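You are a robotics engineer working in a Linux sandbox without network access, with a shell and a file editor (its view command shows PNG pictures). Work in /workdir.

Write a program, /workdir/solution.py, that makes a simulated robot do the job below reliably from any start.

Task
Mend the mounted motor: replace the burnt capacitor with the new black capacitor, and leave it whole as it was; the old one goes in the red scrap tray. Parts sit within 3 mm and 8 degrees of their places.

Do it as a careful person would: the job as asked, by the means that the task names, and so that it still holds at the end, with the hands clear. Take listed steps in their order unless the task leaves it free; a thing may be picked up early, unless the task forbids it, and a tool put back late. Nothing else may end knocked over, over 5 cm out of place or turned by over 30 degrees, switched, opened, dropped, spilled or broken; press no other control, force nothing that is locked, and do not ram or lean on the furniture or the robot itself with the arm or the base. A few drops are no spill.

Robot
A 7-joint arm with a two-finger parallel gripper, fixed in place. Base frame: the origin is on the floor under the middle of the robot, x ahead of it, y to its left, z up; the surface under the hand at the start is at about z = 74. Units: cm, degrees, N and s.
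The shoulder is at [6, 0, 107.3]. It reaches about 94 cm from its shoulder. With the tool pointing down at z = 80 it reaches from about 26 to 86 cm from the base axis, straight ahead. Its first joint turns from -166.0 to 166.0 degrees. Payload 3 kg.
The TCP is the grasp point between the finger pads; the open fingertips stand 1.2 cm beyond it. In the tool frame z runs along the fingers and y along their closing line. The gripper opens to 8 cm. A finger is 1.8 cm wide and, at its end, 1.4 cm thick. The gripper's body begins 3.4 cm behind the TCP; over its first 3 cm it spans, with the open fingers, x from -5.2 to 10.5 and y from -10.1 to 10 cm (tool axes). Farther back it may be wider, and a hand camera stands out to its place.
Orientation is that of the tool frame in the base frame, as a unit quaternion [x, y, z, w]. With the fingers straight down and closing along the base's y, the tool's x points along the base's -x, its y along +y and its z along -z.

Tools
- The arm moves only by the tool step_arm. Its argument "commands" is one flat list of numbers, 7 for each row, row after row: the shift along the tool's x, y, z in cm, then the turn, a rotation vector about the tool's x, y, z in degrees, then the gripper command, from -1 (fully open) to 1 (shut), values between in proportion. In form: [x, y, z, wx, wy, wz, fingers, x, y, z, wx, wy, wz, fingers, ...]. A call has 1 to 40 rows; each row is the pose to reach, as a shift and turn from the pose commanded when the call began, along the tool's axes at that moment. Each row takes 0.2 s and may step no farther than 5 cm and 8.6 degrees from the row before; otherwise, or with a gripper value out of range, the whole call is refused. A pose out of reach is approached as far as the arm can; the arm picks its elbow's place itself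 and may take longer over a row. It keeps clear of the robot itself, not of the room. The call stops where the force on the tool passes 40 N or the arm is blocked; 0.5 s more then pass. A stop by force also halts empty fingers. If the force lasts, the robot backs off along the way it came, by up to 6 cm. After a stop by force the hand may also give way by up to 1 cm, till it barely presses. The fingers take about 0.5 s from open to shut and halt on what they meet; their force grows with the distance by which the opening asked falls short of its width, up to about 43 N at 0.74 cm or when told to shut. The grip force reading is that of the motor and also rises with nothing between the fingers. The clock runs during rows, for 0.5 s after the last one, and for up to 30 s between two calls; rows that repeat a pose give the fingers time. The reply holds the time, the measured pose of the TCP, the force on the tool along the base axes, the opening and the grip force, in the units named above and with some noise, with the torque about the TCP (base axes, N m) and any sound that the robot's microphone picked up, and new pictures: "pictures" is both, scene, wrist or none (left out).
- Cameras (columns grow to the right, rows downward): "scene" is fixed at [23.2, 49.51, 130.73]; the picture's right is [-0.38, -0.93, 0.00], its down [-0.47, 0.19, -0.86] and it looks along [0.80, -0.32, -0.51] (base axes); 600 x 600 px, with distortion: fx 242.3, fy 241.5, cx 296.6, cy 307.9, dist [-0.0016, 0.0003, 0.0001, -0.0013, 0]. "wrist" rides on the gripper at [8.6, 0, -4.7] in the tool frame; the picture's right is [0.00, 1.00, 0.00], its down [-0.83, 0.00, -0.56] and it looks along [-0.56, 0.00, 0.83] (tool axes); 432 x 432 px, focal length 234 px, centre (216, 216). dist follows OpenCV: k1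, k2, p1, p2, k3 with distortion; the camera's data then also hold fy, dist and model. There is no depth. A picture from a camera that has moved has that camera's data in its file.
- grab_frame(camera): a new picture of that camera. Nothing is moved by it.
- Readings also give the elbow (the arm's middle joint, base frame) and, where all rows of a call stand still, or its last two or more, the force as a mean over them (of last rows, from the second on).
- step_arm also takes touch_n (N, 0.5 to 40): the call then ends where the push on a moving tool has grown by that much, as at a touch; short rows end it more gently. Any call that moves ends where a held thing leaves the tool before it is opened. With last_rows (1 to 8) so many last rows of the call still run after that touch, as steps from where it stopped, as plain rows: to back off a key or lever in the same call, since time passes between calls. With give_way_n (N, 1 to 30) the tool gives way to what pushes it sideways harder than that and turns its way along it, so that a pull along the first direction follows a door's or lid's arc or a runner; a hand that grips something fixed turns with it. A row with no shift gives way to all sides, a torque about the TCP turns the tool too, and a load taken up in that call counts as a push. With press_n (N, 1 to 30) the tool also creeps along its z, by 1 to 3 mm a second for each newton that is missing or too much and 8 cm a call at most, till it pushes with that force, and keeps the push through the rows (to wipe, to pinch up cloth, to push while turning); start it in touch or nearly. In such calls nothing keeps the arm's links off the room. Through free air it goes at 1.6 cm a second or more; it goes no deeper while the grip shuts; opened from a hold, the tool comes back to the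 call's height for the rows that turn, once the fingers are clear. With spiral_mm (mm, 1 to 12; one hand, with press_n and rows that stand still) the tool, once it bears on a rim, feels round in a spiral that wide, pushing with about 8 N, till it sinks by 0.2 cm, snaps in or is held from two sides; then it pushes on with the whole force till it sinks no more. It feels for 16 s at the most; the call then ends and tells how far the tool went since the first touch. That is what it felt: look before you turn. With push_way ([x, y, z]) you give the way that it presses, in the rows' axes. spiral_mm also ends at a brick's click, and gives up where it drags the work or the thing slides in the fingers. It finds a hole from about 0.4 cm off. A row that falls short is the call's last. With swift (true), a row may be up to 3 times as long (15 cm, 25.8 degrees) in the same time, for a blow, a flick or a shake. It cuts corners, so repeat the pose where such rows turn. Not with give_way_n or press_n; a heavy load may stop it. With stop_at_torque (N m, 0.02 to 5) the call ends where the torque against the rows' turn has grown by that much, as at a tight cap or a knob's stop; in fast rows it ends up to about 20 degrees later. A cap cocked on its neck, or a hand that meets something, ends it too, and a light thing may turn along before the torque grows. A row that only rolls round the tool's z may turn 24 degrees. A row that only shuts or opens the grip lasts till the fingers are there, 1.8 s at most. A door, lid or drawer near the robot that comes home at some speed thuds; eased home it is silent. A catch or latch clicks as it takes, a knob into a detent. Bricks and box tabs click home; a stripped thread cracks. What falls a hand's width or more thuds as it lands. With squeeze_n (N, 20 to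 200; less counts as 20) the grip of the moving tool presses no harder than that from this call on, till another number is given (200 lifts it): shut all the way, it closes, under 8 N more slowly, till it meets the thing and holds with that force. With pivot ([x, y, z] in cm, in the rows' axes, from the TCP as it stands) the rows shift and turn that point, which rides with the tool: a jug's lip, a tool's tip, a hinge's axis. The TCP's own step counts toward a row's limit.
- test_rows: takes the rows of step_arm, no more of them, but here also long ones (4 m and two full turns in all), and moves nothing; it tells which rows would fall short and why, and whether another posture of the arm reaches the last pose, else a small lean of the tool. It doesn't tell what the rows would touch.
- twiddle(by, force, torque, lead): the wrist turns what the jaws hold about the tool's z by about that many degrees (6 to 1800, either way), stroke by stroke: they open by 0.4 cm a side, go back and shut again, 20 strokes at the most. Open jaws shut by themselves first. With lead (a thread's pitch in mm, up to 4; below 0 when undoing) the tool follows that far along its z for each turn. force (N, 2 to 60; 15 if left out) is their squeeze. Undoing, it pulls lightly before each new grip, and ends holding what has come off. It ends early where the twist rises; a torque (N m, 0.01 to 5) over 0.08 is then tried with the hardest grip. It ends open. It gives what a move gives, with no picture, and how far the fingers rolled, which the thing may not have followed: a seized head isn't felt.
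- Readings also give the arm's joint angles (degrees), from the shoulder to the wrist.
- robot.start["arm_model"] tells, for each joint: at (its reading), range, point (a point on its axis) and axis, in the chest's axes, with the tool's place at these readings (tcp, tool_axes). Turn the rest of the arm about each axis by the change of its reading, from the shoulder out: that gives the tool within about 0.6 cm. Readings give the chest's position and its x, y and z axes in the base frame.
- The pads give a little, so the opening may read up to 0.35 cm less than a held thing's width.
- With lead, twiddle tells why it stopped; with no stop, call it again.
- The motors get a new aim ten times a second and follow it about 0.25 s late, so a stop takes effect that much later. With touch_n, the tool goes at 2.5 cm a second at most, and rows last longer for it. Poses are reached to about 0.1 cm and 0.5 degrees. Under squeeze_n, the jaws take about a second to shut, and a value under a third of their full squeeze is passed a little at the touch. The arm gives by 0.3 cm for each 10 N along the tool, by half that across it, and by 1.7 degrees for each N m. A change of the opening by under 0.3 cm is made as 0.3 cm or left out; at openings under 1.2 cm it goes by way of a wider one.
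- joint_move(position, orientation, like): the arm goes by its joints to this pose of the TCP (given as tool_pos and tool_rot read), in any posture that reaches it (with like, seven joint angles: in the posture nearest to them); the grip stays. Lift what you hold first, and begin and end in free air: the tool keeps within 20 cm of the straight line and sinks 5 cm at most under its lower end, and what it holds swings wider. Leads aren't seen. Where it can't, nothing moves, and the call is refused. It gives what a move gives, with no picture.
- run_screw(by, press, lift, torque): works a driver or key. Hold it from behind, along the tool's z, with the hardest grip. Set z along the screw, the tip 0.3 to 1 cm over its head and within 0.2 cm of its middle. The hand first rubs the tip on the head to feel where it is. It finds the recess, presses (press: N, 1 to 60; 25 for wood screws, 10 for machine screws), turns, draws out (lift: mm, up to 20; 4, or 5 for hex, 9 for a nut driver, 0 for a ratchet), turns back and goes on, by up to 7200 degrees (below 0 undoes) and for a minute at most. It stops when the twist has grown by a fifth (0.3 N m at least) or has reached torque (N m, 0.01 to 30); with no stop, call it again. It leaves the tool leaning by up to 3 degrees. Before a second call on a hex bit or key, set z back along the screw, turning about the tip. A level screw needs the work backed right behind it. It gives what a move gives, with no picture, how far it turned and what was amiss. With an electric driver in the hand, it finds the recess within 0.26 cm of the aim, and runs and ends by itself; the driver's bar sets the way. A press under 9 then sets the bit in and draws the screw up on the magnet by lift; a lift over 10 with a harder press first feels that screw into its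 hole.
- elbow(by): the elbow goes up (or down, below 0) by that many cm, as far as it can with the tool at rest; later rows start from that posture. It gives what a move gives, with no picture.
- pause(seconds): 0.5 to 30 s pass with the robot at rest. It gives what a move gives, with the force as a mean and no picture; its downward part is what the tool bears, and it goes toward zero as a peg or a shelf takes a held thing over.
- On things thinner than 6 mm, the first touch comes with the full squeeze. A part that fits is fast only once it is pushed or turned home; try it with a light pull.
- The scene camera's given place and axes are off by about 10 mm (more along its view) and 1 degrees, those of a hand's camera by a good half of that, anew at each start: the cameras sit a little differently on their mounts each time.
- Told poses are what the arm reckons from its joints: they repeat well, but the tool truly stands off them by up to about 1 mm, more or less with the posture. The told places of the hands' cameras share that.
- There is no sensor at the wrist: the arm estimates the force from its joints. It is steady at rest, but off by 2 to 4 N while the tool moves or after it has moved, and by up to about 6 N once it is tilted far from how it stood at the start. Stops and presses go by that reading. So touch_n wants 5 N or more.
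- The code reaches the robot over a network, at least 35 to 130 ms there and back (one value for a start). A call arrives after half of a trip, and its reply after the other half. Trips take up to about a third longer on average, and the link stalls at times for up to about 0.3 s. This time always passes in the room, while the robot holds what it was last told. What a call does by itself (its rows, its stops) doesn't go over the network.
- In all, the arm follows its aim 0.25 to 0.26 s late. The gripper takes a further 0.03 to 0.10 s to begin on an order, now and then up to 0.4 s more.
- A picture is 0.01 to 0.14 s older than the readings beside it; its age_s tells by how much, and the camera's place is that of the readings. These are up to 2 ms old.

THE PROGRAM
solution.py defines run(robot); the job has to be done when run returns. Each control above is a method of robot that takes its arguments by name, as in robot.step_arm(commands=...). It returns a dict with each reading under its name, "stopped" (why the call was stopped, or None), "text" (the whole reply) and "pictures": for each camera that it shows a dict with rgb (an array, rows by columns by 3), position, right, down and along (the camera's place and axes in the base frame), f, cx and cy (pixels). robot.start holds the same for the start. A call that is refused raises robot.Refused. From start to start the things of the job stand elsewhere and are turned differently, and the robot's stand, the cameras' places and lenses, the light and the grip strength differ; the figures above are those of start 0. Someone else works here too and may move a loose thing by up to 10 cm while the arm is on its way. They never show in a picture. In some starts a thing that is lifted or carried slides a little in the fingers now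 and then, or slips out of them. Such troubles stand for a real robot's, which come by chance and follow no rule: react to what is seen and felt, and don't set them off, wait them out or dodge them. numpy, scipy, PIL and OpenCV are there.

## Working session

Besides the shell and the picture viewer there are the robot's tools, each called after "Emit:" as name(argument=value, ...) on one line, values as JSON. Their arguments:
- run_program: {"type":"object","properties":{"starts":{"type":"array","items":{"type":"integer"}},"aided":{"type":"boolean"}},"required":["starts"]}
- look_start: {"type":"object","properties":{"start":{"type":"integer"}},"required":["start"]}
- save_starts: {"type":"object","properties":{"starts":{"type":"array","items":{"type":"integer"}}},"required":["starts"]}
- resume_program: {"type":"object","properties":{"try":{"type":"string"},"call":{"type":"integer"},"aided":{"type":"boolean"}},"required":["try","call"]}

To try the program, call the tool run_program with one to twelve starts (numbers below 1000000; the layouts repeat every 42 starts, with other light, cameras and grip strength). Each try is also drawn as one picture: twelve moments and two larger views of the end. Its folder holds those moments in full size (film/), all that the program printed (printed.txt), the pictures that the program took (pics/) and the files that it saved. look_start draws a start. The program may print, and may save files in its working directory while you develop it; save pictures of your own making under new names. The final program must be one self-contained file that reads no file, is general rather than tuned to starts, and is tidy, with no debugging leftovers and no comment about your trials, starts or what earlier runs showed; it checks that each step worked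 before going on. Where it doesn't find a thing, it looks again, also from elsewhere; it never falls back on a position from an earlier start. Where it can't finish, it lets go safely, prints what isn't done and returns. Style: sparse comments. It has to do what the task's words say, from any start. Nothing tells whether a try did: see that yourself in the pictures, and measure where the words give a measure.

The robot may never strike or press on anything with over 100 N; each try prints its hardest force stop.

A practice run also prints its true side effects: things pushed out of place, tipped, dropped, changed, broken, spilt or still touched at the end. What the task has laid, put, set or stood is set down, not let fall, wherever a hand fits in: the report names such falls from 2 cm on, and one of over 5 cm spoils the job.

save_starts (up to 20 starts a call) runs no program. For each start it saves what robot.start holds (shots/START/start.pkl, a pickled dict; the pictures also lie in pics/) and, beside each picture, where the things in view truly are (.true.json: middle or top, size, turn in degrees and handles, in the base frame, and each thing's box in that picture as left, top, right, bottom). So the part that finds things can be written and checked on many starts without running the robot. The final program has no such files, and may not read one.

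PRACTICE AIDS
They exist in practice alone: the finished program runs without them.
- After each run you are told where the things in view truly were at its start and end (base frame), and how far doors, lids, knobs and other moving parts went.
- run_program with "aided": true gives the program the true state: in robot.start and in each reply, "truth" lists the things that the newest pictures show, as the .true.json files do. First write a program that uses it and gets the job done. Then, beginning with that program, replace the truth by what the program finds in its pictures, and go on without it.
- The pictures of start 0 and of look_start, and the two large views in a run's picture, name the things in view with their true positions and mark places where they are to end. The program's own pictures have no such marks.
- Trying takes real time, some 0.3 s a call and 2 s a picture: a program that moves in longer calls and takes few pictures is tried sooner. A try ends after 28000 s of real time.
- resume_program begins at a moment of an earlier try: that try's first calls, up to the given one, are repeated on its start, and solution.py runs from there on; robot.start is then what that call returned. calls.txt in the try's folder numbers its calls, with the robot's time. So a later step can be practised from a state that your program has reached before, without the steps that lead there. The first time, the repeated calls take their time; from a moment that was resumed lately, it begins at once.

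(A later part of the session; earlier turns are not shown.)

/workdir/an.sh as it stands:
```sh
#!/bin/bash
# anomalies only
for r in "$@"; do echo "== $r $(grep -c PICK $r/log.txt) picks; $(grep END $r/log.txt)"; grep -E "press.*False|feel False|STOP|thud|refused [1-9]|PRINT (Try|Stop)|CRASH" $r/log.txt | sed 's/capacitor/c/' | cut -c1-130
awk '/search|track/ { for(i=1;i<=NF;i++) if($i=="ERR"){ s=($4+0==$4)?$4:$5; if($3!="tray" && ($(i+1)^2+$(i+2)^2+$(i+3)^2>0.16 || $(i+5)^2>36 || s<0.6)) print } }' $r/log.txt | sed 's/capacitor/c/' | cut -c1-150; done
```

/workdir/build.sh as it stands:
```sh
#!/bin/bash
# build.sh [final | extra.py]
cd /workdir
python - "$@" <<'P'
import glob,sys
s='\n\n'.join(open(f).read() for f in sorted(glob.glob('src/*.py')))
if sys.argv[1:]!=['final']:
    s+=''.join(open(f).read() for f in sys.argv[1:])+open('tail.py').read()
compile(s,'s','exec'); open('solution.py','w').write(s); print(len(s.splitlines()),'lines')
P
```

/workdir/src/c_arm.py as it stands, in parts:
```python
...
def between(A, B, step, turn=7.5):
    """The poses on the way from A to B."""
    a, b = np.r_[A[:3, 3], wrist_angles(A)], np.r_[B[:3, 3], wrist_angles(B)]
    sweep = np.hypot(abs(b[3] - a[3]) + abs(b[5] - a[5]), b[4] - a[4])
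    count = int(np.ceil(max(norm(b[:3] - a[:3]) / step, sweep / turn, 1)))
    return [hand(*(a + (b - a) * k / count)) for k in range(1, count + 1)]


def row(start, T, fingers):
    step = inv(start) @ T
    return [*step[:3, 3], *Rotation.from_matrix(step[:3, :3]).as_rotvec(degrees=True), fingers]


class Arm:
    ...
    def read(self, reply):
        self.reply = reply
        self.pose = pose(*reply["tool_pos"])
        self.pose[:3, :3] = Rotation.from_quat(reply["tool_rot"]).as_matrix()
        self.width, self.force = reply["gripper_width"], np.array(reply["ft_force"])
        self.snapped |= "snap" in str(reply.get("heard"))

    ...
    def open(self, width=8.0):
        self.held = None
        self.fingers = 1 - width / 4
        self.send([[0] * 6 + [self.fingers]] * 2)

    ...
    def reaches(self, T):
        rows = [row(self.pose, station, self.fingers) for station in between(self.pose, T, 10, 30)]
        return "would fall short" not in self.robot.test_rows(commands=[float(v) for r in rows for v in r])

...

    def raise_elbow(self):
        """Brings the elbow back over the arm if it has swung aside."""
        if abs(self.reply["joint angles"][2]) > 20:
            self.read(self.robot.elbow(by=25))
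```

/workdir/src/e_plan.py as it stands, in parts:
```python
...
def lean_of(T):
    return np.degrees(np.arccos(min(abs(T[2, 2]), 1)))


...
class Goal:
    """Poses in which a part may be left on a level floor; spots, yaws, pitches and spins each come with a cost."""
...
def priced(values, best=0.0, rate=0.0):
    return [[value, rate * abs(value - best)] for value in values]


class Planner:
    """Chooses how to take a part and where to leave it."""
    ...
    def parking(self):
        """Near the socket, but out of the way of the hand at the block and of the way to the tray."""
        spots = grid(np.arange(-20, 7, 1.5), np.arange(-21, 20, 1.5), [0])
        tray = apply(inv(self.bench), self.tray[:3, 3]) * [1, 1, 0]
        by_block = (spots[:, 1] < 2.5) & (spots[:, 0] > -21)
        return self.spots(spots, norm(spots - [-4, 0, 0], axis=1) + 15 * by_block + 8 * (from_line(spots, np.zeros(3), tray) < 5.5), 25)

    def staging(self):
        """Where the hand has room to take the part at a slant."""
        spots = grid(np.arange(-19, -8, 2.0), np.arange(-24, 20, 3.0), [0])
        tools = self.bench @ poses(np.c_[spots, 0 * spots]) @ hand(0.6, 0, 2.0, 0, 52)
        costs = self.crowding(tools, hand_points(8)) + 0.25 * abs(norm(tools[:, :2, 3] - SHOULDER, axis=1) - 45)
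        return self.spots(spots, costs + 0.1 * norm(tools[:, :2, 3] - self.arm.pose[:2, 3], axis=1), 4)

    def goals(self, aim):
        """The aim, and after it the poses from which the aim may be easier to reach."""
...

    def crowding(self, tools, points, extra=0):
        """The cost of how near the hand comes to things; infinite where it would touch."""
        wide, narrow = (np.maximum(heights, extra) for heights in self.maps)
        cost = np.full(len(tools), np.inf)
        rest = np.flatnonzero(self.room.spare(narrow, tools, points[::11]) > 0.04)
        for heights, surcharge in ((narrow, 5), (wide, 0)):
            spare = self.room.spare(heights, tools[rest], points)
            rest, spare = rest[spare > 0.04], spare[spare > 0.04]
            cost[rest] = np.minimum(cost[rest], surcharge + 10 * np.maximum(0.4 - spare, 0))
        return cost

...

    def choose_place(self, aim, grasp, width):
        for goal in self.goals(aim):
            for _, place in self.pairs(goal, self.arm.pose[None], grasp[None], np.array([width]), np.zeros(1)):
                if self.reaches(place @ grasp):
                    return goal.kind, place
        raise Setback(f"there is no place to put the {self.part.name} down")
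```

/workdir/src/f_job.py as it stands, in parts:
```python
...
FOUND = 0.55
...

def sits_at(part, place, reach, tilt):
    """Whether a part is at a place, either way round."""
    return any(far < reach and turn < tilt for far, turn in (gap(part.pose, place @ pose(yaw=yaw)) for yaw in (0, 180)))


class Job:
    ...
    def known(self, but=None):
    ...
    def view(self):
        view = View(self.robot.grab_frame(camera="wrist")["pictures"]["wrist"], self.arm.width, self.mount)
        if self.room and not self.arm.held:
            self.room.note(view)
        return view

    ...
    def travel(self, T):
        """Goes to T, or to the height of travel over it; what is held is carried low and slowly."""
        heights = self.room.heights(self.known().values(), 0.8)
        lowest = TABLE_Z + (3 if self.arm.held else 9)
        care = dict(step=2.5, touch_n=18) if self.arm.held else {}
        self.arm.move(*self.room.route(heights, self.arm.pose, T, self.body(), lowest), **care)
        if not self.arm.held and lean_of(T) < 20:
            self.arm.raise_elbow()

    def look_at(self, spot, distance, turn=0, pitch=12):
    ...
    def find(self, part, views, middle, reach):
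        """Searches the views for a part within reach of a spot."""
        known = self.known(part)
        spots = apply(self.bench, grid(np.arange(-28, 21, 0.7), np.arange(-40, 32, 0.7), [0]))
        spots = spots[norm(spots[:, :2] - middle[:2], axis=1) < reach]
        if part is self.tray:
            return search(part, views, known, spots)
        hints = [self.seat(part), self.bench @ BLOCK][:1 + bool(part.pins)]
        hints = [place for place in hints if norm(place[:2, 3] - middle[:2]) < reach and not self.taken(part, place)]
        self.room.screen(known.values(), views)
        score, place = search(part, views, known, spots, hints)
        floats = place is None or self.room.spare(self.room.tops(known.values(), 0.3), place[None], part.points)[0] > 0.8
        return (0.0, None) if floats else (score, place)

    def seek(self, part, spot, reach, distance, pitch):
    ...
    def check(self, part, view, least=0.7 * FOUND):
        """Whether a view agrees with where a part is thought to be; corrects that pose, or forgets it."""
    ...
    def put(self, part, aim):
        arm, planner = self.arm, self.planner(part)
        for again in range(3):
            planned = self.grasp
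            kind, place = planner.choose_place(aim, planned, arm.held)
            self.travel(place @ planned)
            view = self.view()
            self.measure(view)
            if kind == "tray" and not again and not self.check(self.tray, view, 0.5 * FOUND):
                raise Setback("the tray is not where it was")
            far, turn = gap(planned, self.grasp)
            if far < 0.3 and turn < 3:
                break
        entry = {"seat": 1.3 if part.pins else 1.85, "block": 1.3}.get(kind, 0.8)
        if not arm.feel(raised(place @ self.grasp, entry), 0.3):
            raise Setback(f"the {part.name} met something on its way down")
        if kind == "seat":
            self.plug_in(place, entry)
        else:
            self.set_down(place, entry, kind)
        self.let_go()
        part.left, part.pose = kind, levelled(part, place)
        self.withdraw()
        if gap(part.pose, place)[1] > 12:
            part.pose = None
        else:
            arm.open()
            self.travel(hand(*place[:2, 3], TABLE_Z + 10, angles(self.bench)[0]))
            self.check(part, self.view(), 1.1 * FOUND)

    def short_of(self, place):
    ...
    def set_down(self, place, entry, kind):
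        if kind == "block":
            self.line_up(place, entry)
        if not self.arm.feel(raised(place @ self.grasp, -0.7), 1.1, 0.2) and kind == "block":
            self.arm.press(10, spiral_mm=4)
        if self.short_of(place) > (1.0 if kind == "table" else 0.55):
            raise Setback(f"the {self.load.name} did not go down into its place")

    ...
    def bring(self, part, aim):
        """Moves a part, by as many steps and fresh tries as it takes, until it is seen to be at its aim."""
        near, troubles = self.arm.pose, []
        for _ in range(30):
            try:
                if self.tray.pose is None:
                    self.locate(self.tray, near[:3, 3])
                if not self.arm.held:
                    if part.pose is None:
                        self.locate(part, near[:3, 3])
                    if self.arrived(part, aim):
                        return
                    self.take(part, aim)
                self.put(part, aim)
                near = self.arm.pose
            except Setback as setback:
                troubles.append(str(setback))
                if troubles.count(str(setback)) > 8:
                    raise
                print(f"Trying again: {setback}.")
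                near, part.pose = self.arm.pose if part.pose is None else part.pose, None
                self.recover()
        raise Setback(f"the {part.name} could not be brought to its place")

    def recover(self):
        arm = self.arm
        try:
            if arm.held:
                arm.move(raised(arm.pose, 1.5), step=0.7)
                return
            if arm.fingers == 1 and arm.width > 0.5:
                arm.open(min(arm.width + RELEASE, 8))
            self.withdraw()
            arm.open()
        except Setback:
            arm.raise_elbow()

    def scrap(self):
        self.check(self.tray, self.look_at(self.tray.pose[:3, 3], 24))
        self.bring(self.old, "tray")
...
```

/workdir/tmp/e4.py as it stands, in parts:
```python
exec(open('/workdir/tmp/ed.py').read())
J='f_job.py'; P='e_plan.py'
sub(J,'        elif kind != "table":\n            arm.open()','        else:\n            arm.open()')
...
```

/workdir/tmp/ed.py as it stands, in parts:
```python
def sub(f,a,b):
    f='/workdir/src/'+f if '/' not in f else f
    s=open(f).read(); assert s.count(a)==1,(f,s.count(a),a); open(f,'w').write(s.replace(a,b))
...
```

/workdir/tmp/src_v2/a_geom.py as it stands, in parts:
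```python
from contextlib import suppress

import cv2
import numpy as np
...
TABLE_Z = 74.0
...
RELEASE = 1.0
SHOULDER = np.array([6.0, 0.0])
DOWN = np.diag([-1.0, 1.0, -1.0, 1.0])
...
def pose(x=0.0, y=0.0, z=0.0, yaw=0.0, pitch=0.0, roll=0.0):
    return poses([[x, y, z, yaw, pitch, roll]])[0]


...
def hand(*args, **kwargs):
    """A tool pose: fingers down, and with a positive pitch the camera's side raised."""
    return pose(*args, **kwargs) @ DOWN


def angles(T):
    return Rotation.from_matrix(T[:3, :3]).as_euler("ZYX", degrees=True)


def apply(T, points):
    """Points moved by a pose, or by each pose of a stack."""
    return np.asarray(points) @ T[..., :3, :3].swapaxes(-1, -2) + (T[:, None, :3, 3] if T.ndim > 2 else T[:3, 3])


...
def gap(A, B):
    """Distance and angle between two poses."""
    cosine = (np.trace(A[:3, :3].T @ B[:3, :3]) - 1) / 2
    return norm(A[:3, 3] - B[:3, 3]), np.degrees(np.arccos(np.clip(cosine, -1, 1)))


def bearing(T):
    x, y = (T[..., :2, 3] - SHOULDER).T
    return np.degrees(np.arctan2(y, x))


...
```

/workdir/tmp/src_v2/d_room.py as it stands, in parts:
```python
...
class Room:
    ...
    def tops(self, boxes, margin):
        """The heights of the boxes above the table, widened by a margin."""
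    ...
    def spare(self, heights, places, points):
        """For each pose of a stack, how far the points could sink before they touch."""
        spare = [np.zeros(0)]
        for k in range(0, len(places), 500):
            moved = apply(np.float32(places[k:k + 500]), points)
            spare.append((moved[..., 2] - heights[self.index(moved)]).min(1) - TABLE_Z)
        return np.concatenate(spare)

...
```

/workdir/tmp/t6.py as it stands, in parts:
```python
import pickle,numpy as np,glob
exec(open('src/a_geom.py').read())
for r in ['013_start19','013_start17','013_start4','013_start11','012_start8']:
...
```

```bash
cd /workdir && cp -r src tmp/src_v3 && cat > tmp/e1.py <<'E'
exec(open('/workdir/tmp/ed.py').read())
sub('a_geom.py','SHOULDER = np.array([6.0, 0.0])','SHOULDER, SHOULDER_Z = np.array([6.0, 0.0]), 107.3')
sub('c_arm.py','''        rows = [row(self.pose, station, self.fingers) for station in between(self.pose, T, 10, 30)]
''','''        """Whether T is within reach, with so much to spare that the elbow stays bent."""
        outward = apply(T, [0, 0, -21]) - [*SHOULDER, SHOULDER_Z]
        stations = between(self.pose, T, 10, 30) + [pose(*outward / norm(outward)) @ T]
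        rows = [row(self.pose, station, self.fingers) for station in stations]
''')
sub('c_arm.py','''    def raise_elbow(self):
''','''    def bend_elbow(self):
        """Draws the hand in by the joints if the arm is stretched, since straight moves can't lead out of that."""
        joints = self.reply["joint angles"]
        if joints[3] < 35:
            nearer = self.pose[:3, 3] + apply(pose(yaw=bearing(self.pose)), [-3, 0, 1])
            with suppress(self.robot.Refused):
                self.read(self.robot.joint_move(position=nearer.tolist(), orientation=self.reply["tool_rot"],
                                                like=[*joints[:2], 0, 60, 0, *joints[5:]]))

    def raise_elbow(self):
''')
sub('f_job.py','''        if not self.arm.held and lean_of(T) < 20:
            self.arm.raise_elbow()
''','''        if not self.arm.held:
            self.arm.bend_elbow()
            if lean_of(T) < 20:
                self.arm.raise_elbow()
''')
sub('f_job.py','''        except Setback:
            arm.raise_elbow()
''','''        except Setback:
            arm.raise_elbow()
        if not arm.held:
            arm.bend_elbow()
''')
sub('f_job.py','''def sits_at(part, place, reach, tilt):
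    """Whether a part is at a place, either way round."""
    return any(far < reach and turn < tilt for far, turn in (gap(part.pose, place @ pose(yaw=yaw)) for yaw in (0, 180)))
''','''def sits_at(T, place, reach, tilt):
    """Whether a part with the pose T is at a place, either way round."""
    return any(far < reach and turn < tilt for far, turn in (gap(T, place @ pose(yaw=yaw)) for yaw in (0, 180)))
''')
s=open('/workdir/src/f_job.py').read().replace('sits_at(part, ','sits_at(part.pose, '); open('/workdir/src/f_job.py','w').write(s)
sub('f_job.py','''        floats = place is None or self.room.spare(self.room.tops(known.values(), 0.3), place[None], part.points)[0] > 0.8
        return (0.0, None) if floats else (score, place)
''','''        if place is None:
            return 0.0, None
        if any(sits_at(place @ pose(roll=180), hint, 0.7, 15) for hint in hints):
            place = place @ pose(roll=180)
        floats = self.room.spare(self.room.tops(known.values(), 0.3), place[None], part.points)[0] > 0.8
        return (0.0, None) if floats else (score, place)
''')
sub('f_job.py','''(1.0 if kind == "table" else 0.55)''','''(1.3 if kind in ("table", "tray") else 0.55)''')
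sub('f_job.py','''            self.travel(hand(*place[:2, 3], TABLE_Z + 10, angles(self.bench)[0]))
            self.check(part, self.view(), 1.1 * FOUND)
''','''            over = hand(*place[:2, 3], TABLE_Z + 10, angles(self.bench)[0])
            if arm.reaches(over):
                self.travel(over)
            self.check(part, self.view(), 1.1 * FOUND)
''')
E
python tmp/e1.py && grep -n "sits_at" src/*.py && ./build.sh
```

```text
src/f_job.py:9:def sits_at(T, place, reach, tilt):
src/f_job.py:118:        if any(sits_at(place @ pose(roll=180), hint, 0.7, 15) for hint in hints):
src/f_job.py:153:        elif not sits_at(part.pose, self.seat(part), 0.01, 0.1):
src/f_job.py:173:            plugged = sits_at(part.pose, self.seat(part), 0.7, 8) or sits_at(part.pose, self.bench @ BLOCK, 0.7, 15)
src/f_job.py:183:                if not sits_at(part.pose, planned, 0.35, 5):
src/f_job.py:299:            return part.left == "seat" and sits_at(part.pose, self.seat(part), 0.6, 5)
src/f_job.py:301:            return sits_at(part.pose, self.bench @ BLOCK, 0.6, 15)
1437 lines
```

Emit:
run_program(starts=[106,64,84,85,86,87,89,90,91,92,93,96], aided=true)

```text
start 106: the program ran to its end; ended at 318 s after 232 calls; force stops 0; side effects: none; picture: runs/055_start106/film.png
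truly, at the start (base frame, cm): new black capacitor middle [41.2, 58.0, 75.0], turned 26.0 degrees; grey capacitor cover middle [33.0, 59.9, 77.2], turned -45.0 degrees; scrap tray top [23.1, 75.9, 74.4], turned -45.0 degrees
truly, at the end (base frame, cm): grey capacitor cover middle [33.0, 59.9, 77.2], turned -45.0 degrees; burnt capacitor middle [22.4, 75.3, 75.4], turned -46.0 degrees; scrap tray top [23.1, 75.9, 74.4], turned -45.0 degrees; red scrap tray middle [23.1, 75.9, 75.5], turned -45.0 degrees; leaflet middle [48.9, 85.3, 87.3], turned -39.0 degrees; green plug middle [45.4, 38.5, 74.6], turned 135.0 degrees; green lead middle [53.8, 46.8, 74.3]; brown plug middle [48.4, 35.5, 74.6], turned 135.0 degrees; brown lead middle [56.8, 43.9, 74.3]; green plug middle [62.2, 55.3, 74.6], turned 135.0 degrees; yellow plug middle [51.3, 32.5, 74.6], turned 135.0 degrees; brown plug middle [65.2, 52.3, 74.6], turned 135.0 degrees; yellow lead middle [59.8, 40.9, 74.3]; blue plug middle [54.3, 29.6, 74.6], turned 135.0 degrees; blue lead middle [62.8, 37.9, 74.3]
The motor is mended and the burnt capacitor is in the tray.

start 64: the program ran to its end; ended at 316 s after 233 calls; force stops 0; side effects: none; picture: runs/055_start64/film.png
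truly, at the start (base frame, cm): new black capacitor middle [41.2, 58.0, 75.0], turned 26.0 degrees; grey capacitor cover middle [33.0, 59.9, 77.2], turned -45.0 degrees; scrap tray top [23.1, 75.9, 74.4], turned -45.0 degrees
truly, at the end (base frame, cm): grey capacitor cover middle [33.0, 59.9, 77.2], turned -45.0 degrees; burnt capacitor middle [22.1, 75.1, 75.4], turned -46.0 degrees; scrap tray top [23.1, 75.9, 74.4], turned -45.0 degrees; red scrap tray middle [23.1, 75.9, 75.5], turned -45.0 degrees; leaflet middle [48.9, 85.3, 87.3], turned -39.0 degrees; green lead middle [53.8, 46.8, 74.3]; brown lead middle [56.8, 43.9, 74.3]; green plug middle [62.2, 55.3, 74.6], turned 135.0 degrees; brown plug middle [65.2, 52.3, 74.6], turned 135.0 degrees; yellow plug middle [68.2, 49.4, 74.6], turned 135.0 degrees
The motor is mended and the burnt capacitor is in the tray.

start 84: the program ran to its end; ended at 308 s after 212 calls; force stops 0; side effects: none; picture: runs/055_start84/film.png
truly, at the start (base frame, cm): new black capacitor middle [67.9, 17.1, 75.0], turned -90.0 degrees; grey capacitor cover middle [60.7, 34.0, 77.2], turned -90.0 degrees; scrap tray top [64.4, 48.1, 74.4], turned -79.0 degrees
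truly, at the end (base frame, cm): grey capacitor cover middle [60.7, 34.0, 77.2], turned -90.0 degrees; burnt capacitor middle [61.7, 47.3, 75.4], turned -83.0 degrees; scrap tray top [64.2, 48.1, 74.4], turned -79.0 degrees; red scrap tray middle [64.2, 48.1, 75.5], turned -79.0 degrees; green lead middle [66.2, 10.1, 74.3]; leaflet middle [89.5, 49.1, 87.3], turned -100.0 degrees; brown lead middle [66.2, 5.9, 74.3]; green plug middle [78.1, 10.1, 74.6], turned 90.0 degrees; brown plug middle [78.1, 5.9, 74.6], turned 90.0 degrees; blue plug middle [54.3, -2.5, 74.6], turned 90.0 degrees; blue lead middle [66.2, -2.5, 74.3]
Trying again: the part slipped out of the fingers.
Trying again: the part slipped out of the fingers.
The motor is mended and the burnt capacitor is in the tray.

start 85: the program ran to its end; ended at 302 s after 210 calls; force stops 0; side effects: none; picture: runs/055_start85/film.png
truly, at the start (base frame, cm): new black capacitor middle [70.0, 9.4, 75.0], turned 58.0 degrees; grey capacitor cover middle [60.7, 29.0, 77.2], turned -90.0 degrees; scrap tray top [47.6, 38.2, 74.4], turned -69.0 degrees; blue plug middle [54.3, -7.5, 74.6], turned 90.0 degrees; yellow plug middle [54.3, -3.3, 74.6], turned 90.0 degrees; brown plug middle [54.3, 0.9, 74.6], turned 90.0 degrees
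truly, at the end (base frame, cm): grey capacitor cover middle [60.7, 29.0, 77.2], turned -90.0 degrees; burnt capacitor middle [48.1, 38.0, 75.4], turned -100.0 degrees; scrap tray top [47.6, 38.2, 74.4], turned -69.0 degrees; red scrap tray middle [47.6, 38.2, 75.5], turned -69.0 degrees; leaflet middle [86.0, 38.2, 87.3], turned -87.0 degrees; green plug middle [54.3, 5.1, 74.6], turned 90.0 degrees; green lead middle [66.2, 5.1, 74.3]; brown plug middle [54.3, 0.9, 74.6], turned 90.0 degrees; brown lead middle [66.2, 0.9, 74.3]; green plug middle [78.1, 5.1, 74.6], turned 90.0 degrees; yellow plug middle [54.3, -3.3, 74.6], turned 90.0 degrees; brown plug middle [78.1, 0.9, 74.6], turned 90.0 degrees; yellow lead middle [66.2, -3.4, 74.3]; yellow plug middle [78.1, -3.3, 74.6], turned 90.0 degrees; blue plug middle [54.3, -7.5, 74.6], turned 90.0 degrees; blue lead middle [66.2, -7.5, 74.3]
The motor is mended and the burnt capacitor is in the tray.

start 86: the program ran to its end; ended at 345 s after 243 calls; force stops 0; side effects: none; picture: runs/055_start86/film.png
truly, at the start (base frame, cm): new black capacitor middle [46.6, 30.9, 75.0], turned 157.0 degrees; grey capacitor cover middle [60.7, 34.0, 77.2], turned -90.0 degrees; scrap tray top [58.8, 49.7, 74.4], turned -87.0 degrees; red scrap tray middle [58.8, 49.7, 75.5], turned -87.0 degrees; green plug middle [54.3, 10.1, 74.6], turned 90.0 degrees
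truly, at the end (base frame, cm): grey capacitor cover middle [60.7, 34.0, 77.2], turned -90.0 degrees; burnt capacitor middle [58.0, 49.7, 75.4], turned -89.0 degrees; scrap tray top [58.8, 49.8, 74.4], turned -87.0 degrees; red scrap tray middle [58.8, 49.8, 75.5], turned -87.0 degrees; leaflet middle [85.6, 45.4, 87.3], turned -82.0 degrees; green plug middle [54.3, 10.1, 74.6], turned 90.0 degrees; green lead middle [66.2, 10.1, 74.3]; brown plug middle [54.3, 5.9, 74.6], turned 90.0 degrees; brown lead middle [66.2, 5.9, 74.3]; green plug middle [78.1, 10.1, 74.6], turned 90.0 degrees; yellow plug middle [54.3, 1.7, 74.6], turned 90.0 degrees; brown plug middle [78.1, 5.9, 74.6], turned 90.0 degrees; yellow lead middle [66.2, 1.6, 74.3]; yellow plug middle [78.1, 1.7, 74.6], turned 90.0 degrees; blue plug middle [54.3, -2.5, 74.6], turned 90.0 degrees; blue lead middle [66.2, -2.6, 74.3]
The motor is mended and the burnt capacitor is in the tray.

start 87: the program ran to its end; ended at 302 s after 207 calls; force stops 0; side effects: none; picture: runs/055_start87/film.png
truly, at the start (base frame, cm): new black capacitor middle [49.8, 36.3, 75.0], turned 166.0 degrees; grey capacitor cover middle [60.7, 39.0, 77.2], turned -90.0 degrees; scrap tray top [61.5, 51.6, 74.4], turned -67.0 degrees; blue plug middle [54.3, 2.5, 74.6], turned 90.0 degrees; yellow plug middle [54.3, 6.7, 74.6], turned 90.0 degrees; brown plug middle [54.3, 10.9, 74.6], turned 90.0 degrees; green plug middle [54.3, 15.1, 74.6], turned 90.0 degrees; blue lead middle [66.2, 2.4, 74.3]; yellow lead middle [66.2, 6.6, 74.3]; brown lead middle [66.2, 10.9, 74.3]; green lead middle [66.2, 15.1, 74.3]; blue plug middle [78.1, 2.5, 74.6], turned 90.0 degrees; yellow plug middle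 [78.1, 6.7, 74.6], turned 90.0 degrees; brown plug middle [78.1, 10.9, 74.6], turned 90.0 degrees
truly, at the end (base frame, cm): grey capacitor cover middle [60.7, 39.0, 77.2], turned -90.0 degrees; burnt capacitor middle [60.6, 51.7, 75.4], turned -97.0 degrees; scrap tray top [61.5, 51.6, 74.4], turned -67.0 degrees; red scrap tray middle [61.5, 51.6, 75.5], turned -67.0 degrees; leaflet middle [86.5, 40.3, 87.3], turned -71.0 degrees; green plug middle [54.3, 15.1, 74.6], turned 90.0 degrees; green lead middle [66.2, 15.1, 74.3]; brown plug middle [54.3, 10.9, 74.6], turned 90.0 degrees; brown lead middle [66.2, 10.9, 74.3]; green plug middle [78.1, 15.1, 74.6], turned 90.0 degrees; yellow plug middle [54.3, 6.7, 74.6], turned 90.0 degrees; brown plug middle [78.1, 10.9, 74.6], turned 90.0 degrees; yellow lead middle [66.2, 6.6, 74.3]; yellow plug middle [78.1, 6.7, 74.6], turned 90.0 degrees; blue plug middle [54.3, 2.5, 74.6], turned 90.0 degrees; blue lead middle [66.2, 2.4, 74.3]
The motor is mended and the burnt capacitor is in the tray.

start 89: the program ran to its end; ended at 353 s after 255 calls; force stops 0; side effects: none; picture: runs/055_start89/film.png
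truly, at the start (base frame, cm): new black capacitor middle [41.9, 33.9, 75.0], turned -81.0 degrees; grey capacitor cover middle [60.7, 34.0, 77.2], turned -90.0 degrees; scrap tray top [64.4, 51.0, 74.4], turned -89.0 degrees
truly, at the end (base frame, cm): grey capacitor cover middle [60.7, 34.0, 77.2], turned -90.0 degrees; burnt capacitor middle [64.2, 51.0, 75.4], turned -92.0 degrees; scrap tray top [64.4, 51.0, 74.4], turned -89.0 degrees; red scrap tray middle [64.4, 51.0, 75.5], turned -89.0 degrees; leaflet middle [86.8, 40.6, 87.3], turned -80.0 degrees; green plug middle [54.3, 10.1, 74.6], turned 90.0 degrees; green lead middle [66.2, 10.1, 74.3]; brown plug middle [54.3, 5.9, 74.6], turned 90.0 degrees; brown lead middle [66.2, 5.9, 74.3]; green plug middle [78.1, 10.1, 74.6], turned 90.0 degrees; yellow plug middle [54.3, 1.7, 74.6], turned 90.0 degrees; brown plug middle [78.1, 5.9, 74.6], turned 90.0 degrees; yellow lead middle [66.2, 1.6, 74.3]; yellow plug middle [78.1, 1.7, 74.6], turned 90.0 degrees; blue plug middle [54.3, -2.5, 74.6], turned 90.0 degrees; blue lead middle [66.2, -2.6, 74.3]
Trying again: the part slipped out of the fingers.
The motor is mended and the burnt capacitor is in the tray.

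start 90: the program ran to its end; ended at 88 s after 57 calls; force stops 0; side effects: none; picture: runs/055_start90/film.png
truly, at the start (base frame, cm): new black capacitor middle [79.3, 24.5, 75.0], turned 53.0 degrees; grey capacitor cover middle [70.7, 34.0, 77.2], turned -90.0 degrees; scrap tray top [64.7, 48.9, 74.4], turned -71.0 degrees; red scrap tray middle [64.7, 48.9, 75.5], turned -71.0 degrees
truly, at the end (base frame, cm): new black capacitor middle [51.3, 13.1, 75.0], turned 89.0 degrees; grey capacitor cover middle [70.7, 34.0, 77.2], turned -90.0 degrees; scrap tray top [64.7, 48.9, 74.4], turned -71.0 degrees; green plug middle [64.3, 10.1, 74.6], turned 90.0 degrees; brown plug middle [64.3, 5.9, 74.6], turned 90.0 degrees; yellow plug middle [64.3, 1.7, 74.6], turned 90.0 degrees; blue plug middle [64.3, -2.5, 74.6], turned 90.0 degrees; green lead middle [76.2, 10.1, 74.3]; brown lead middle [76.2, 5.9, 74.3]; yellow lead middle [76.2, 1.6, 74.3]; blue lead middle [76.2, -2.6, 74.3]; green plug middle [88.1, 10.1, 74.6], turned 90.0 degrees; brown plug middle [88.1, 5.9, 74.6], turned 90.0 degrees; yellow plug middle [88.1, 1.7, 74.6], turned 90.0 degrees; red scrap tray middle [64.7, 48.9, 75.5], turned -71.0 degrees; blue plug middle [88.1, -2.5, 74.6], turned 90.0 degrees
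Trying again: there is no place to put the new capacitor down.
Trying again: there is no place to put the new capacitor down.
Trying again: there is no place to put the new capacitor down.
Trying again: there is no place to put the new capacitor down.
Trying again: there is no place to put the new capacitor down.
Trying again: there is no place to put the new capacitor down.
Trying again: there is no place to put the new capacitor down.
Trying again: there is no place to put the new capacitor down.
Stopped, because there is no place to put the new capacitor down. Not done: stand the new capacitor in the block; take the cover off; put the burnt capacitor in the tray; plug the new capacitor in; put the cover back; look the work over.

start 91: the program ran to its end; ended at 320 s after 223 calls; force stops 0; side effects: none; picture: runs/055_start91/film.png
truly, at the start (base frame, cm): new black capacitor middle [42.2, 27.8, 75.0], turned -58.0 degrees; grey capacitor cover middle [60.7, 34.0, 77.2], turned -90.0 degrees; scrap tray top [68.2, 48.1, 74.4], turned -97.0 degrees; blue plug middle [54.3, -2.5, 74.6], turned 90.0 degrees; yellow plug middle [54.3, 1.7, 74.6], turned 90.0 degrees; brown plug middle [54.3, 5.9, 74.6], turned 90.0 degrees; green plug middle [54.3, 10.1, 74.6], turned 90.0 degrees; blue lead middle [66.2, -2.6, 74.3]; yellow lead middle [66.2, 1.6, 74.3]; brown lead middle [66.2, 5.9, 74.3]; green lead middle [66.2, 10.1, 74.3]; blue plug middle [78.1, -2.5, 74.6], turned 90.0 degrees; yellow plug middle [78.1, 1.7, 74.6], turned 90.0 degrees; brown plug middle [78.1, 5.9, 74.6], turned 90.0 degrees
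truly, at the end (base frame, cm): grey capacitor cover middle [60.7, 34.0, 77.2], turned -90.0 degrees; burnt capacitor middle [67.2, 48.4, 75.4], turned -98.0 degrees; scrap tray top [68.2, 48.2, 74.4], turned -97.0 degrees; red scrap tray middle [68.2, 48.2, 75.5], turned -97.0 degrees; leaflet middle [89.2, 35.6, 87.3], turned -98.0 degrees; green plug middle [54.3, 10.1, 74.6], turned 90.0 degrees; green lead middle [66.2, 10.1, 74.3]; brown plug middle [54.3, 5.9, 74.6], turned 90.0 degrees; brown lead middle [66.2, 5.9, 74.3]; green plug middle [78.1, 10.1, 74.6], turned 90.0 degrees; yellow plug middle [54.3, 1.7, 74.6], turned 90.0 degrees; brown plug middle [78.1, 5.9, 74.6], turned 90.0 degrees; yellow lead middle [66.2, 1.6, 74.3]; yellow plug middle [78.1, 1.7, 74.6], turned 90.0 degrees; blue plug middle [54.3, -2.5, 74.6], turned 90.0 degrees; blue lead middle [66.2, -2.6, 74.3]
The motor is mended and the burnt capacitor is in the tray.

start 92: the program ran to its end; ended at 283 s after 207 calls; force stops 0; side effects: none; picture: runs/055_start92/film.png
truly, at the start (base frame, cm): new black capacitor middle [51.4, 22.5, 75.0], turned 120.0 degrees; grey capacitor cover middle [60.7, 24.0, 77.2], turned -90.0 degrees; scrap tray top [56.6, 37.3, 74.4], turned -92.0 degrees; green plug middle [54.3, 0.1, 74.6], turned 90.0 degrees; brown plug middle [54.3, -4.1, 74.6], turned 90.0 degrees; yellow plug middle [54.3, -8.3, 74.6], turned 90.0 degrees; blue plug middle [54.3, -12.5, 74.6], turned 90.0 degrees; green lead middle [66.2, 0.1, 74.3]; brown lead middle [66.2, -4.1, 74.3]
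truly, at the end (base frame, cm): grey capacitor cover middle [60.7, 24.0, 77.2], turned -90.0 degrees; burnt capacitor middle [57.2, 37.6, 75.4], turned -92.0 degrees; scrap tray top [56.6, 37.3, 74.4], turned -92.0 degrees; red scrap tray middle [56.6, 37.3, 75.5], turned -92.0 degrees; green lead middle [66.2, 0.1, 74.3]; leaflet middle [92.2, 34.2, 87.3], turned -87.0 degrees; brown lead middle [66.2, -4.1, 74.3]; green plug middle [78.1, 0.1, 74.6], turned 90.0 degrees; brown plug middle [78.1, -4.1, 74.6], turned 90.0 degrees
The motor is mended and the burnt capacitor is in the tray.

start 93: the program ran to its end; ended at 309 s after 207 calls; force stops 0; side effects: none; picture: runs/055_start93/film.png
truly, at the start (base frame, cm): new black capacitor middle [71.4, 13.2, 75.0], turned 160.0 degrees; grey capacitor cover middle [65.7, 24.0, 77.2], turned -90.0 degrees; scrap tray top [49.6, 32.6, 74.4], turned -175.0 degrees; red scrap tray middle [49.6, 32.6, 75.5], turned -175.0 degrees
truly, at the end (base frame, cm): grey capacitor cover middle [65.7, 24.0, 77.2], turned -90.0 degrees; burnt capacitor middle [50.0, 33.6, 75.4], turned -13.0 degrees; scrap tray top [49.6, 32.6, 74.4], turned -175.0 degrees; red scrap tray middle [49.6, 32.6, 75.5], turned -175.0 degrees; green plug middle [59.3, 0.1, 74.6], turned 90.0 degrees; green lead middle [71.2, 0.1, 74.3]; leaflet middle [97.3, 33.5, 87.3], turned -89.0 degrees; brown plug middle [59.3, -4.1, 74.6], turned 90.0 degrees; brown lead middle [71.2, -4.1, 74.3]; green plug middle [83.1, 0.1, 74.6], turned 90.0 degrees; yellow plug middle [59.3, -8.3, 74.6], turned 90.0 degrees; yellow lead middle [71.2, -8.4, 74.3]; brown plug middle [83.1, -4.1, 74.6], turned 90.0 degrees; yellow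 plug middle [83.1, -8.3, 74.6], turned 90.0 degrees; blue plug middle [59.3, -12.5, 74.6], turned 90.0 degrees; blue lead middle [71.2, -12.5, 74.3]
The motor is mended and the burnt capacitor is in the tray.

start 96: the program ran to its end; ended at 288 s after 204 calls; force stops 0; side effects: none; picture: runs/055_start96/film.png
truly, at the start (base frame, cm): new black capacitor middle [50.6, 11.6, 75.0], turned -127.0 degrees; grey capacitor cover middle [60.7, 29.0, 77.2], turned -90.0 degrees; scrap tray top [64.8, 43.5, 74.4], turned -93.0 degrees
truly, at the end (base frame, cm): grey capacitor cover middle [60.7, 29.0, 77.2], turned -90.0 degrees; burnt capacitor middle [63.7, 43.5, 75.4], turned -92.0 degrees; scrap tray top [64.8, 43.5, 74.4], turned -93.0 degrees; red scrap tray middle [64.8, 43.5, 75.5], turned -93.0 degrees; green plug middle [54.3, 5.1, 74.6], turned 90.0 degrees; green lead middle [66.2, 5.1, 74.3]; leaflet middle [88.6, 42.4, 87.3], turned -79.0 degrees; brown plug middle [54.3, 0.9, 74.6], turned 90.0 degrees; brown lead middle [66.2, 0.9, 74.3]; green plug middle [78.1, 5.1, 74.6], turned 90.0 degrees; yellow plug middle [54.3, -3.3, 74.6], turned 90.0 degrees; brown plug middle [78.1, 0.9, 74.6], turned 90.0 degrees; yellow lead middle [66.2, -3.4, 74.3]; yellow plug middle [78.1, -3.3, 74.6], turned 90.0 degrees; blue plug middle [54.3, -7.5, 74.6], turned 90.0 degrees; blue lead middle [66.2, -7.5, 74.3]
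The motor is mended and the burnt capacitor is in the tray.
```

```bash
cd /workdir && cut -c1-200 runs/055_start90/log.txt; ./an.sh runs/055_* | grep -v "no place"
```

```text
   0.0 plate 0.70 (72.00 34.00 74.00|-2.7 0.0 0.0) v 0
   2.7 plate 0.77 (72.00 34.00 74.00|2.3 0.0 0.0) v 1
   4.6 plate 0.78 (71.00 34.00 74.00|-2.4 0.0 0.0) v 2
  17.7 calib (0.03 -0.33 -0.65|-0.2 0.2 0.5) (70.72 33.95 74.01|-0.1 0.0 0.0) 132 [('grey capacitor cover', [70.7, 34.0, 77.2], -90.0)]
  17.7 search tray 0.85 (-5.93 15.01 1.49|yaw 109.1 tilt 0.0 roll 0.0) ERR 0.12 0.07 1.10 tilt 0.0 v 7 cpu 2.2
  17.7 search new capacitor 2.27 (8.96 -9.78 1.01|yaw 142.5 tilt 90.0 roll -0.0) ERR -0.00 -0.07 0.01 tilt 0.0 v 7 cpu 9.7
  17.7 PICK new capacitor block hand (7.88 -10.44 1.63|52.5 -22.0 0.0) off [ 0.62  1.18 -0.45] w 3.9 5.7 refused 7 cpu 3.1
  40.2   track new capacitor 1.87 (8.90 -9.80 1.01|yaw 143.2 tilt 90.0 roll -0.0) d 0.06 0.7 ERR -0.06 -0.09 0.01 tilt 0.0 v 8
  42.0   track new capacitor 1.02 (8.86 -9.90 1.01|yaw 143.4 tilt 90.0 roll -0.0) d 0.11 0.2 ERR -0.11 -0.19 0.01 tilt 0.0 v 9
  44.7   feel True left 0.07 (7.72 -10.56 1.64|53.9 -21.7 -0.3) [2.1, 0.4, -1.3]  
  49.1   shut 3.84 [9.4, 58.0, 9.5, 83.0, 14.8, 23.1, -53.1]
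  50.6 PLACE new capacitor table (-19.00 -21.00 0.99|yaw -180.0 tilt 90.0 roll 0.0) hand (-19.43 -22.16 1.62|90.0 -22.0 -0.0) cpu 0.0
  64.0   carried (-19.42 -22.10 3.36|90.0 -22.1 -0.1) bottom 1.7
  64.0   track new capacitor 1.12 (-18.98 -20.87 2.48|yaw -179.9 tilt 89.8 roll 7.8) d 0.32 7.9 ERR -0.05 -0.08 -0.22 tilt -0.2 v 10
  64.0 PRINT Trying again: there is no place to put the new capacitor down.
  66.4 PRINT Trying again: there is no place to put the new capacitor down.
  67.9 PRINT Trying again: there is no place to put the new capacitor down.
  69.5 PRINT Trying again: there is no place to put the new capacitor down.
  71.0 PRINT Trying again: there is no place to put the new capacitor down.
  72.5 PRINT Trying again: there is no place to put the new capacitor down.
  74.1 PRINT Trying again: there is no place to put the new capacitor down.
  75.6 PRINT Trying again: there is no place to put the new capacitor down.
  85.3   feel True left 1.62 (-19.43 -22.19 1.61|90.0 -22.1 -0.1) [0.8, -0.8, -1.5] 37: the force on the tool changed by as much as was asked; t 
  88.4 PRINT Stopped, because there is no place to put the new capacitor down. Not done: stand the new capacitor in the block; take the cover off; put the burnt capacitor in the tray; plug the new cap
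  88.4 END cpu 21
== runs/055_start106 7 picks;  318.2 END cpu 57
  70.0 PICK new c block hand (-18.97 -9.02 1.58|179.7 -0.0 0.0) off [0.62 0.   0.  ] w 3.8 5.6 refused 4 cpu 0.7
== runs/055_start64 7 picks;  316.4 END cpu 57
  68.3 PICK new c block hand (-18.93 -9.00 1.65|-179.7 -0.0 0.0) off [0.62 0.   0.  ] w 3.8 5.6 refused 4 cpu 0.7
== runs/055_start84 6 picks;  308.1 END cpu 67
  61.4 PRINT Trying again: the part slipped out of the fingers.
 154.4 PICK burnt c tray hand (0.00 0.00 4.33|0.0 0.0 0.0) off [0.   0.   0.93] w 3.8 5.6 refused 1 cpu 0.3
 175.7 PRINT Trying again: the part slipped out of the fingers.
== runs/055_start85 6 picks;  301.7 END cpu 53
== runs/055_start86 6 picks;  344.5 END cpu 71
 277.1   press (28,) {'spiral_mm': 3} False (0.06 -0.13 4.76|-0.1 -0.2 0.6) [0.1, -0.6, 1.8] 3: it sank and bears again, or is hel
== runs/055_start87 6 picks;  302.1 END cpu 55
 153.3 PICK burnt c tray hand (-0.00 0.00 4.33|0.0 0.0 0.0) off [0.   0.   0.93] w 3.8 5.6 refused 1 cpu 0.2
== runs/055_start89 8 picks;  352.7 END cpu 71
  17.6 PICK new c block hand (-19.31 0.03 1.95|9.3 0.2 -0.0) off [0.62 0.   0.  ] w 3.8 5.6 refused 1 cpu 0.6
 134.0 PRINT Trying again: the part slipped out of the fingers.
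  34.5   track new c 1.11 (-19.67 -0.17 1.33|yaw 9.7 tilt 89.8 roll -0.0) d 0.41 0.4 ERR -0.39 -0.03 0.36 tilt -0.2 v 8
  39.2   track new c 1.11 (-19.67 -0.16 1.33|yaw 9.4 tilt 89.8 roll -0.0) d 0.01 0.3 ERR -0.38 -0.02 0.36 tilt -0.2 v 9
  40.9   track new c 0.63 (-19.86 -0.24 1.33|yaw 7.6 tilt 89.8 roll -0.0) d 0.21 1.8 ERR -0.57 -0.11 0.36 tilt -0.2 v 10
== runs/055_start90 1 picks;   88.4 END cpu 21
  17.7 PICK new c block hand (7.88 -10.44 1.63|52.5 -22.0 0.0) off [ 0.62  1.18 -0.45] w 3.9 5.7 refused 7 cpu 3.1
== runs/055_start91 6 picks;  320.4 END cpu 61
== runs/055_start92 6 picks;  283.2 END cpu 53
== runs/055_start93 6 picks;  308.7 END cpu 53
== runs/055_start96 6 picks;  288.1 END cpu 54
```

View /workdir/runs/055_start90/film.png

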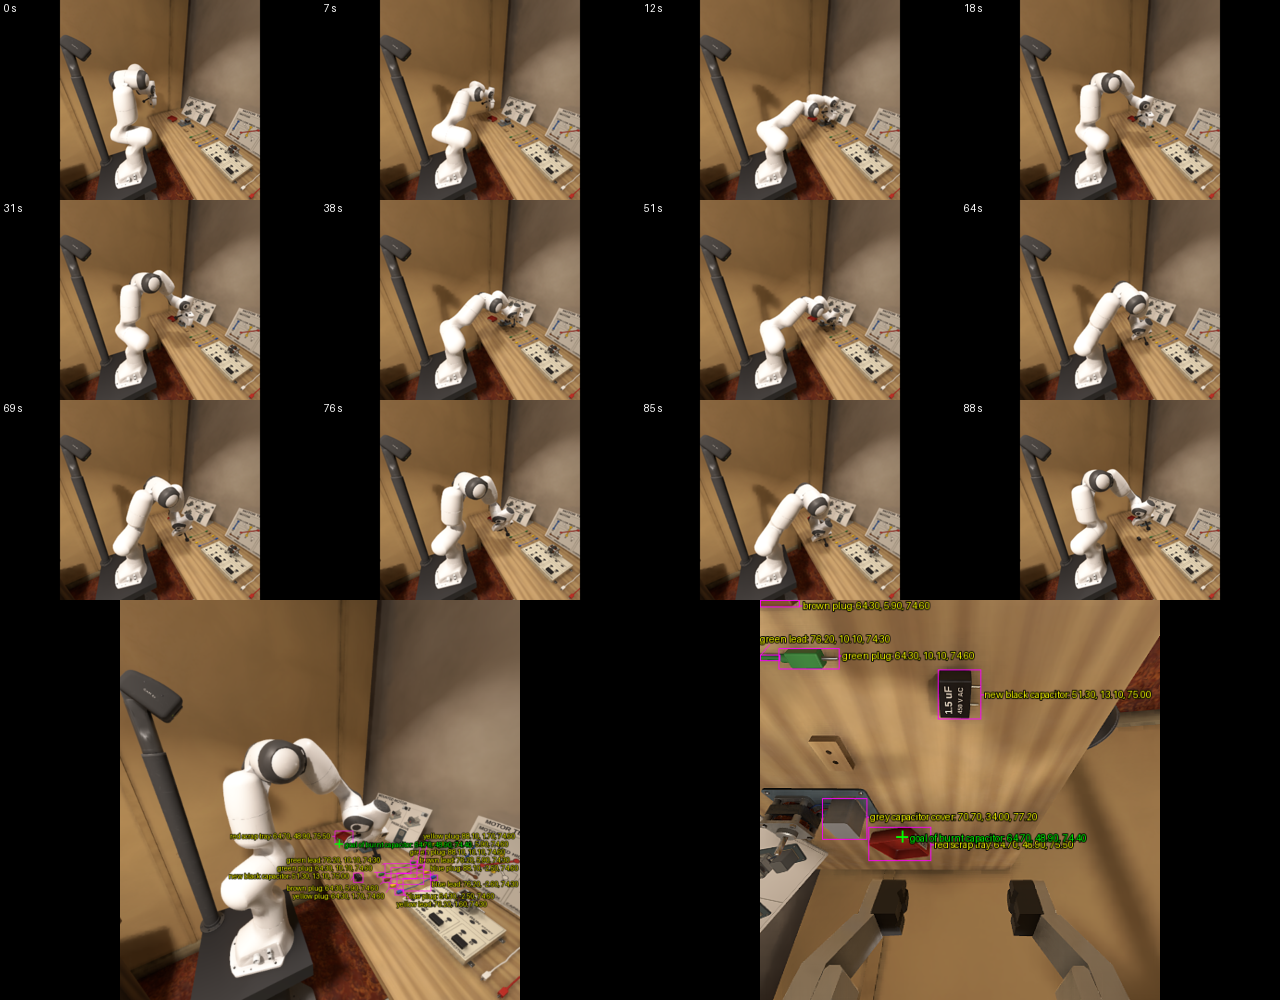

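```bash
cd /workdir && cat > tmp/e2.py <<'E'
exec(open('/workdir/tmp/ed.py').read())
sub('e_plan.py','''    def crowding(self''','''    def last_resort(self, grasp):
        """The part just as it is held, with room under it for the fingertips."""
        x, y, z = (self.arm.pose @ inv(grasp))[2, :3]
        pitch, spin = np.degrees([np.arctan2(np.hypot(x, y), z), np.arctan2(y, -x)])
        spots = np.r_[self.staging(), self.parking() + [0, 0, 20]]
        yield Goal("loose", self.part, self.bench, TABLE_Z + 0.6, spots, priced(range(0, 360, 15)), [pitch, 0], [spin, 0])

    def crowding(self''')
sub('e_plan.py','''    def choose_place(self, aim, grasp, width):
        for goal in self.goals(aim):''','''    def choose_place(self, aim, grasp, width):
        for goal in chain(self.goals(aim), self.last_resort(grasp)):''')
sub('a_geom.py','from contextlib import suppress\n','from contextlib import suppress\nfrom itertools import chain\n')
sub('f_job.py','''(1.3 if kind in ("table", "tray") else 0.55)''','''(0.55 if kind in ("block", "park") else 1.3)''')
sub('f_job.py','''        if gap(part.pose, place)[1] > 12:''','''        if kind == "loose" or gap(part.pose, place)[1] > 12:''')
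E
python tmp/e2.py && ./build.sh; grep -n "" runs/055_start90/calls.txt | sed -n 28,50p | cut -c1-120; cat tmp/x_cover.py
```

```text
1445 lines
28:28 32.2 s test_rows
29:29 34.0 s test_rows
30:30 34.9 s test_rows
31:31 34.9 s test_rows
32:32 38.0 s step_arm
33:33 39.2 s step_arm
34:34 40.2 s step_arm
35:35 40.3 s grab_frame
36:36 42.0 s step_arm
37:37 42.1 s grab_frame
38:38 44.7 s step_arm
39:39 45.7 s step_arm
40:40 46.7 s step_arm
41:41 47.7 s step_arm
42:42 49.1 s step_arm
43:43 50.6 s step_arm
44:44 50.8 s test_rows
45:45 64.0 s step_arm
46:46 64.1 s grab_frame
47:47 66.4 s step_arm
48:48 67.9 s step_arm
49:49 69.5 s step_arm
50:50 71.0 s step_arm


def run(robot):
    job = Job(robot); job.survey(); arm=job.arm
    k=int(round(robot.start['tool_pos'][0]*100))%4
    job.take(job.cover,'park')
    pitch,roll,yaw=[(52,0,0),(-38,0,30),(0,38,0),(0,-38,40)][k]
    print('variant',k)
    T=job.bench@hand(-13,-7,6,yaw,pitch,roll)
    T=raised(T,TABLE_Z+(2.5 if roll else 1)-job.cover.bottom(T@inv(job.grasp)))
    job.travel(T); arm.move(T,step=1); arm.open(); job.withdraw()
    job.cover.pose=None
    try: job.bring(job.cover,'seat')
    except Setback as e: print(e)
```

```bash
cd /workdir && cat > tmp/x_loose.py <<'E'


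_cp=Planner.choose_place; _once=set()
def _cp2(self,aim,grasp,width):
    if self.part.name not in _once:
        _once.add(self.part.name); self.goals=lambda aim: iter(())
    r=_cp(self,aim,grasp,width)
    return r
Planner.choose_place=_cp2
E
./build.sh tmp/x_loose.py
```

```text
1454 lines
```

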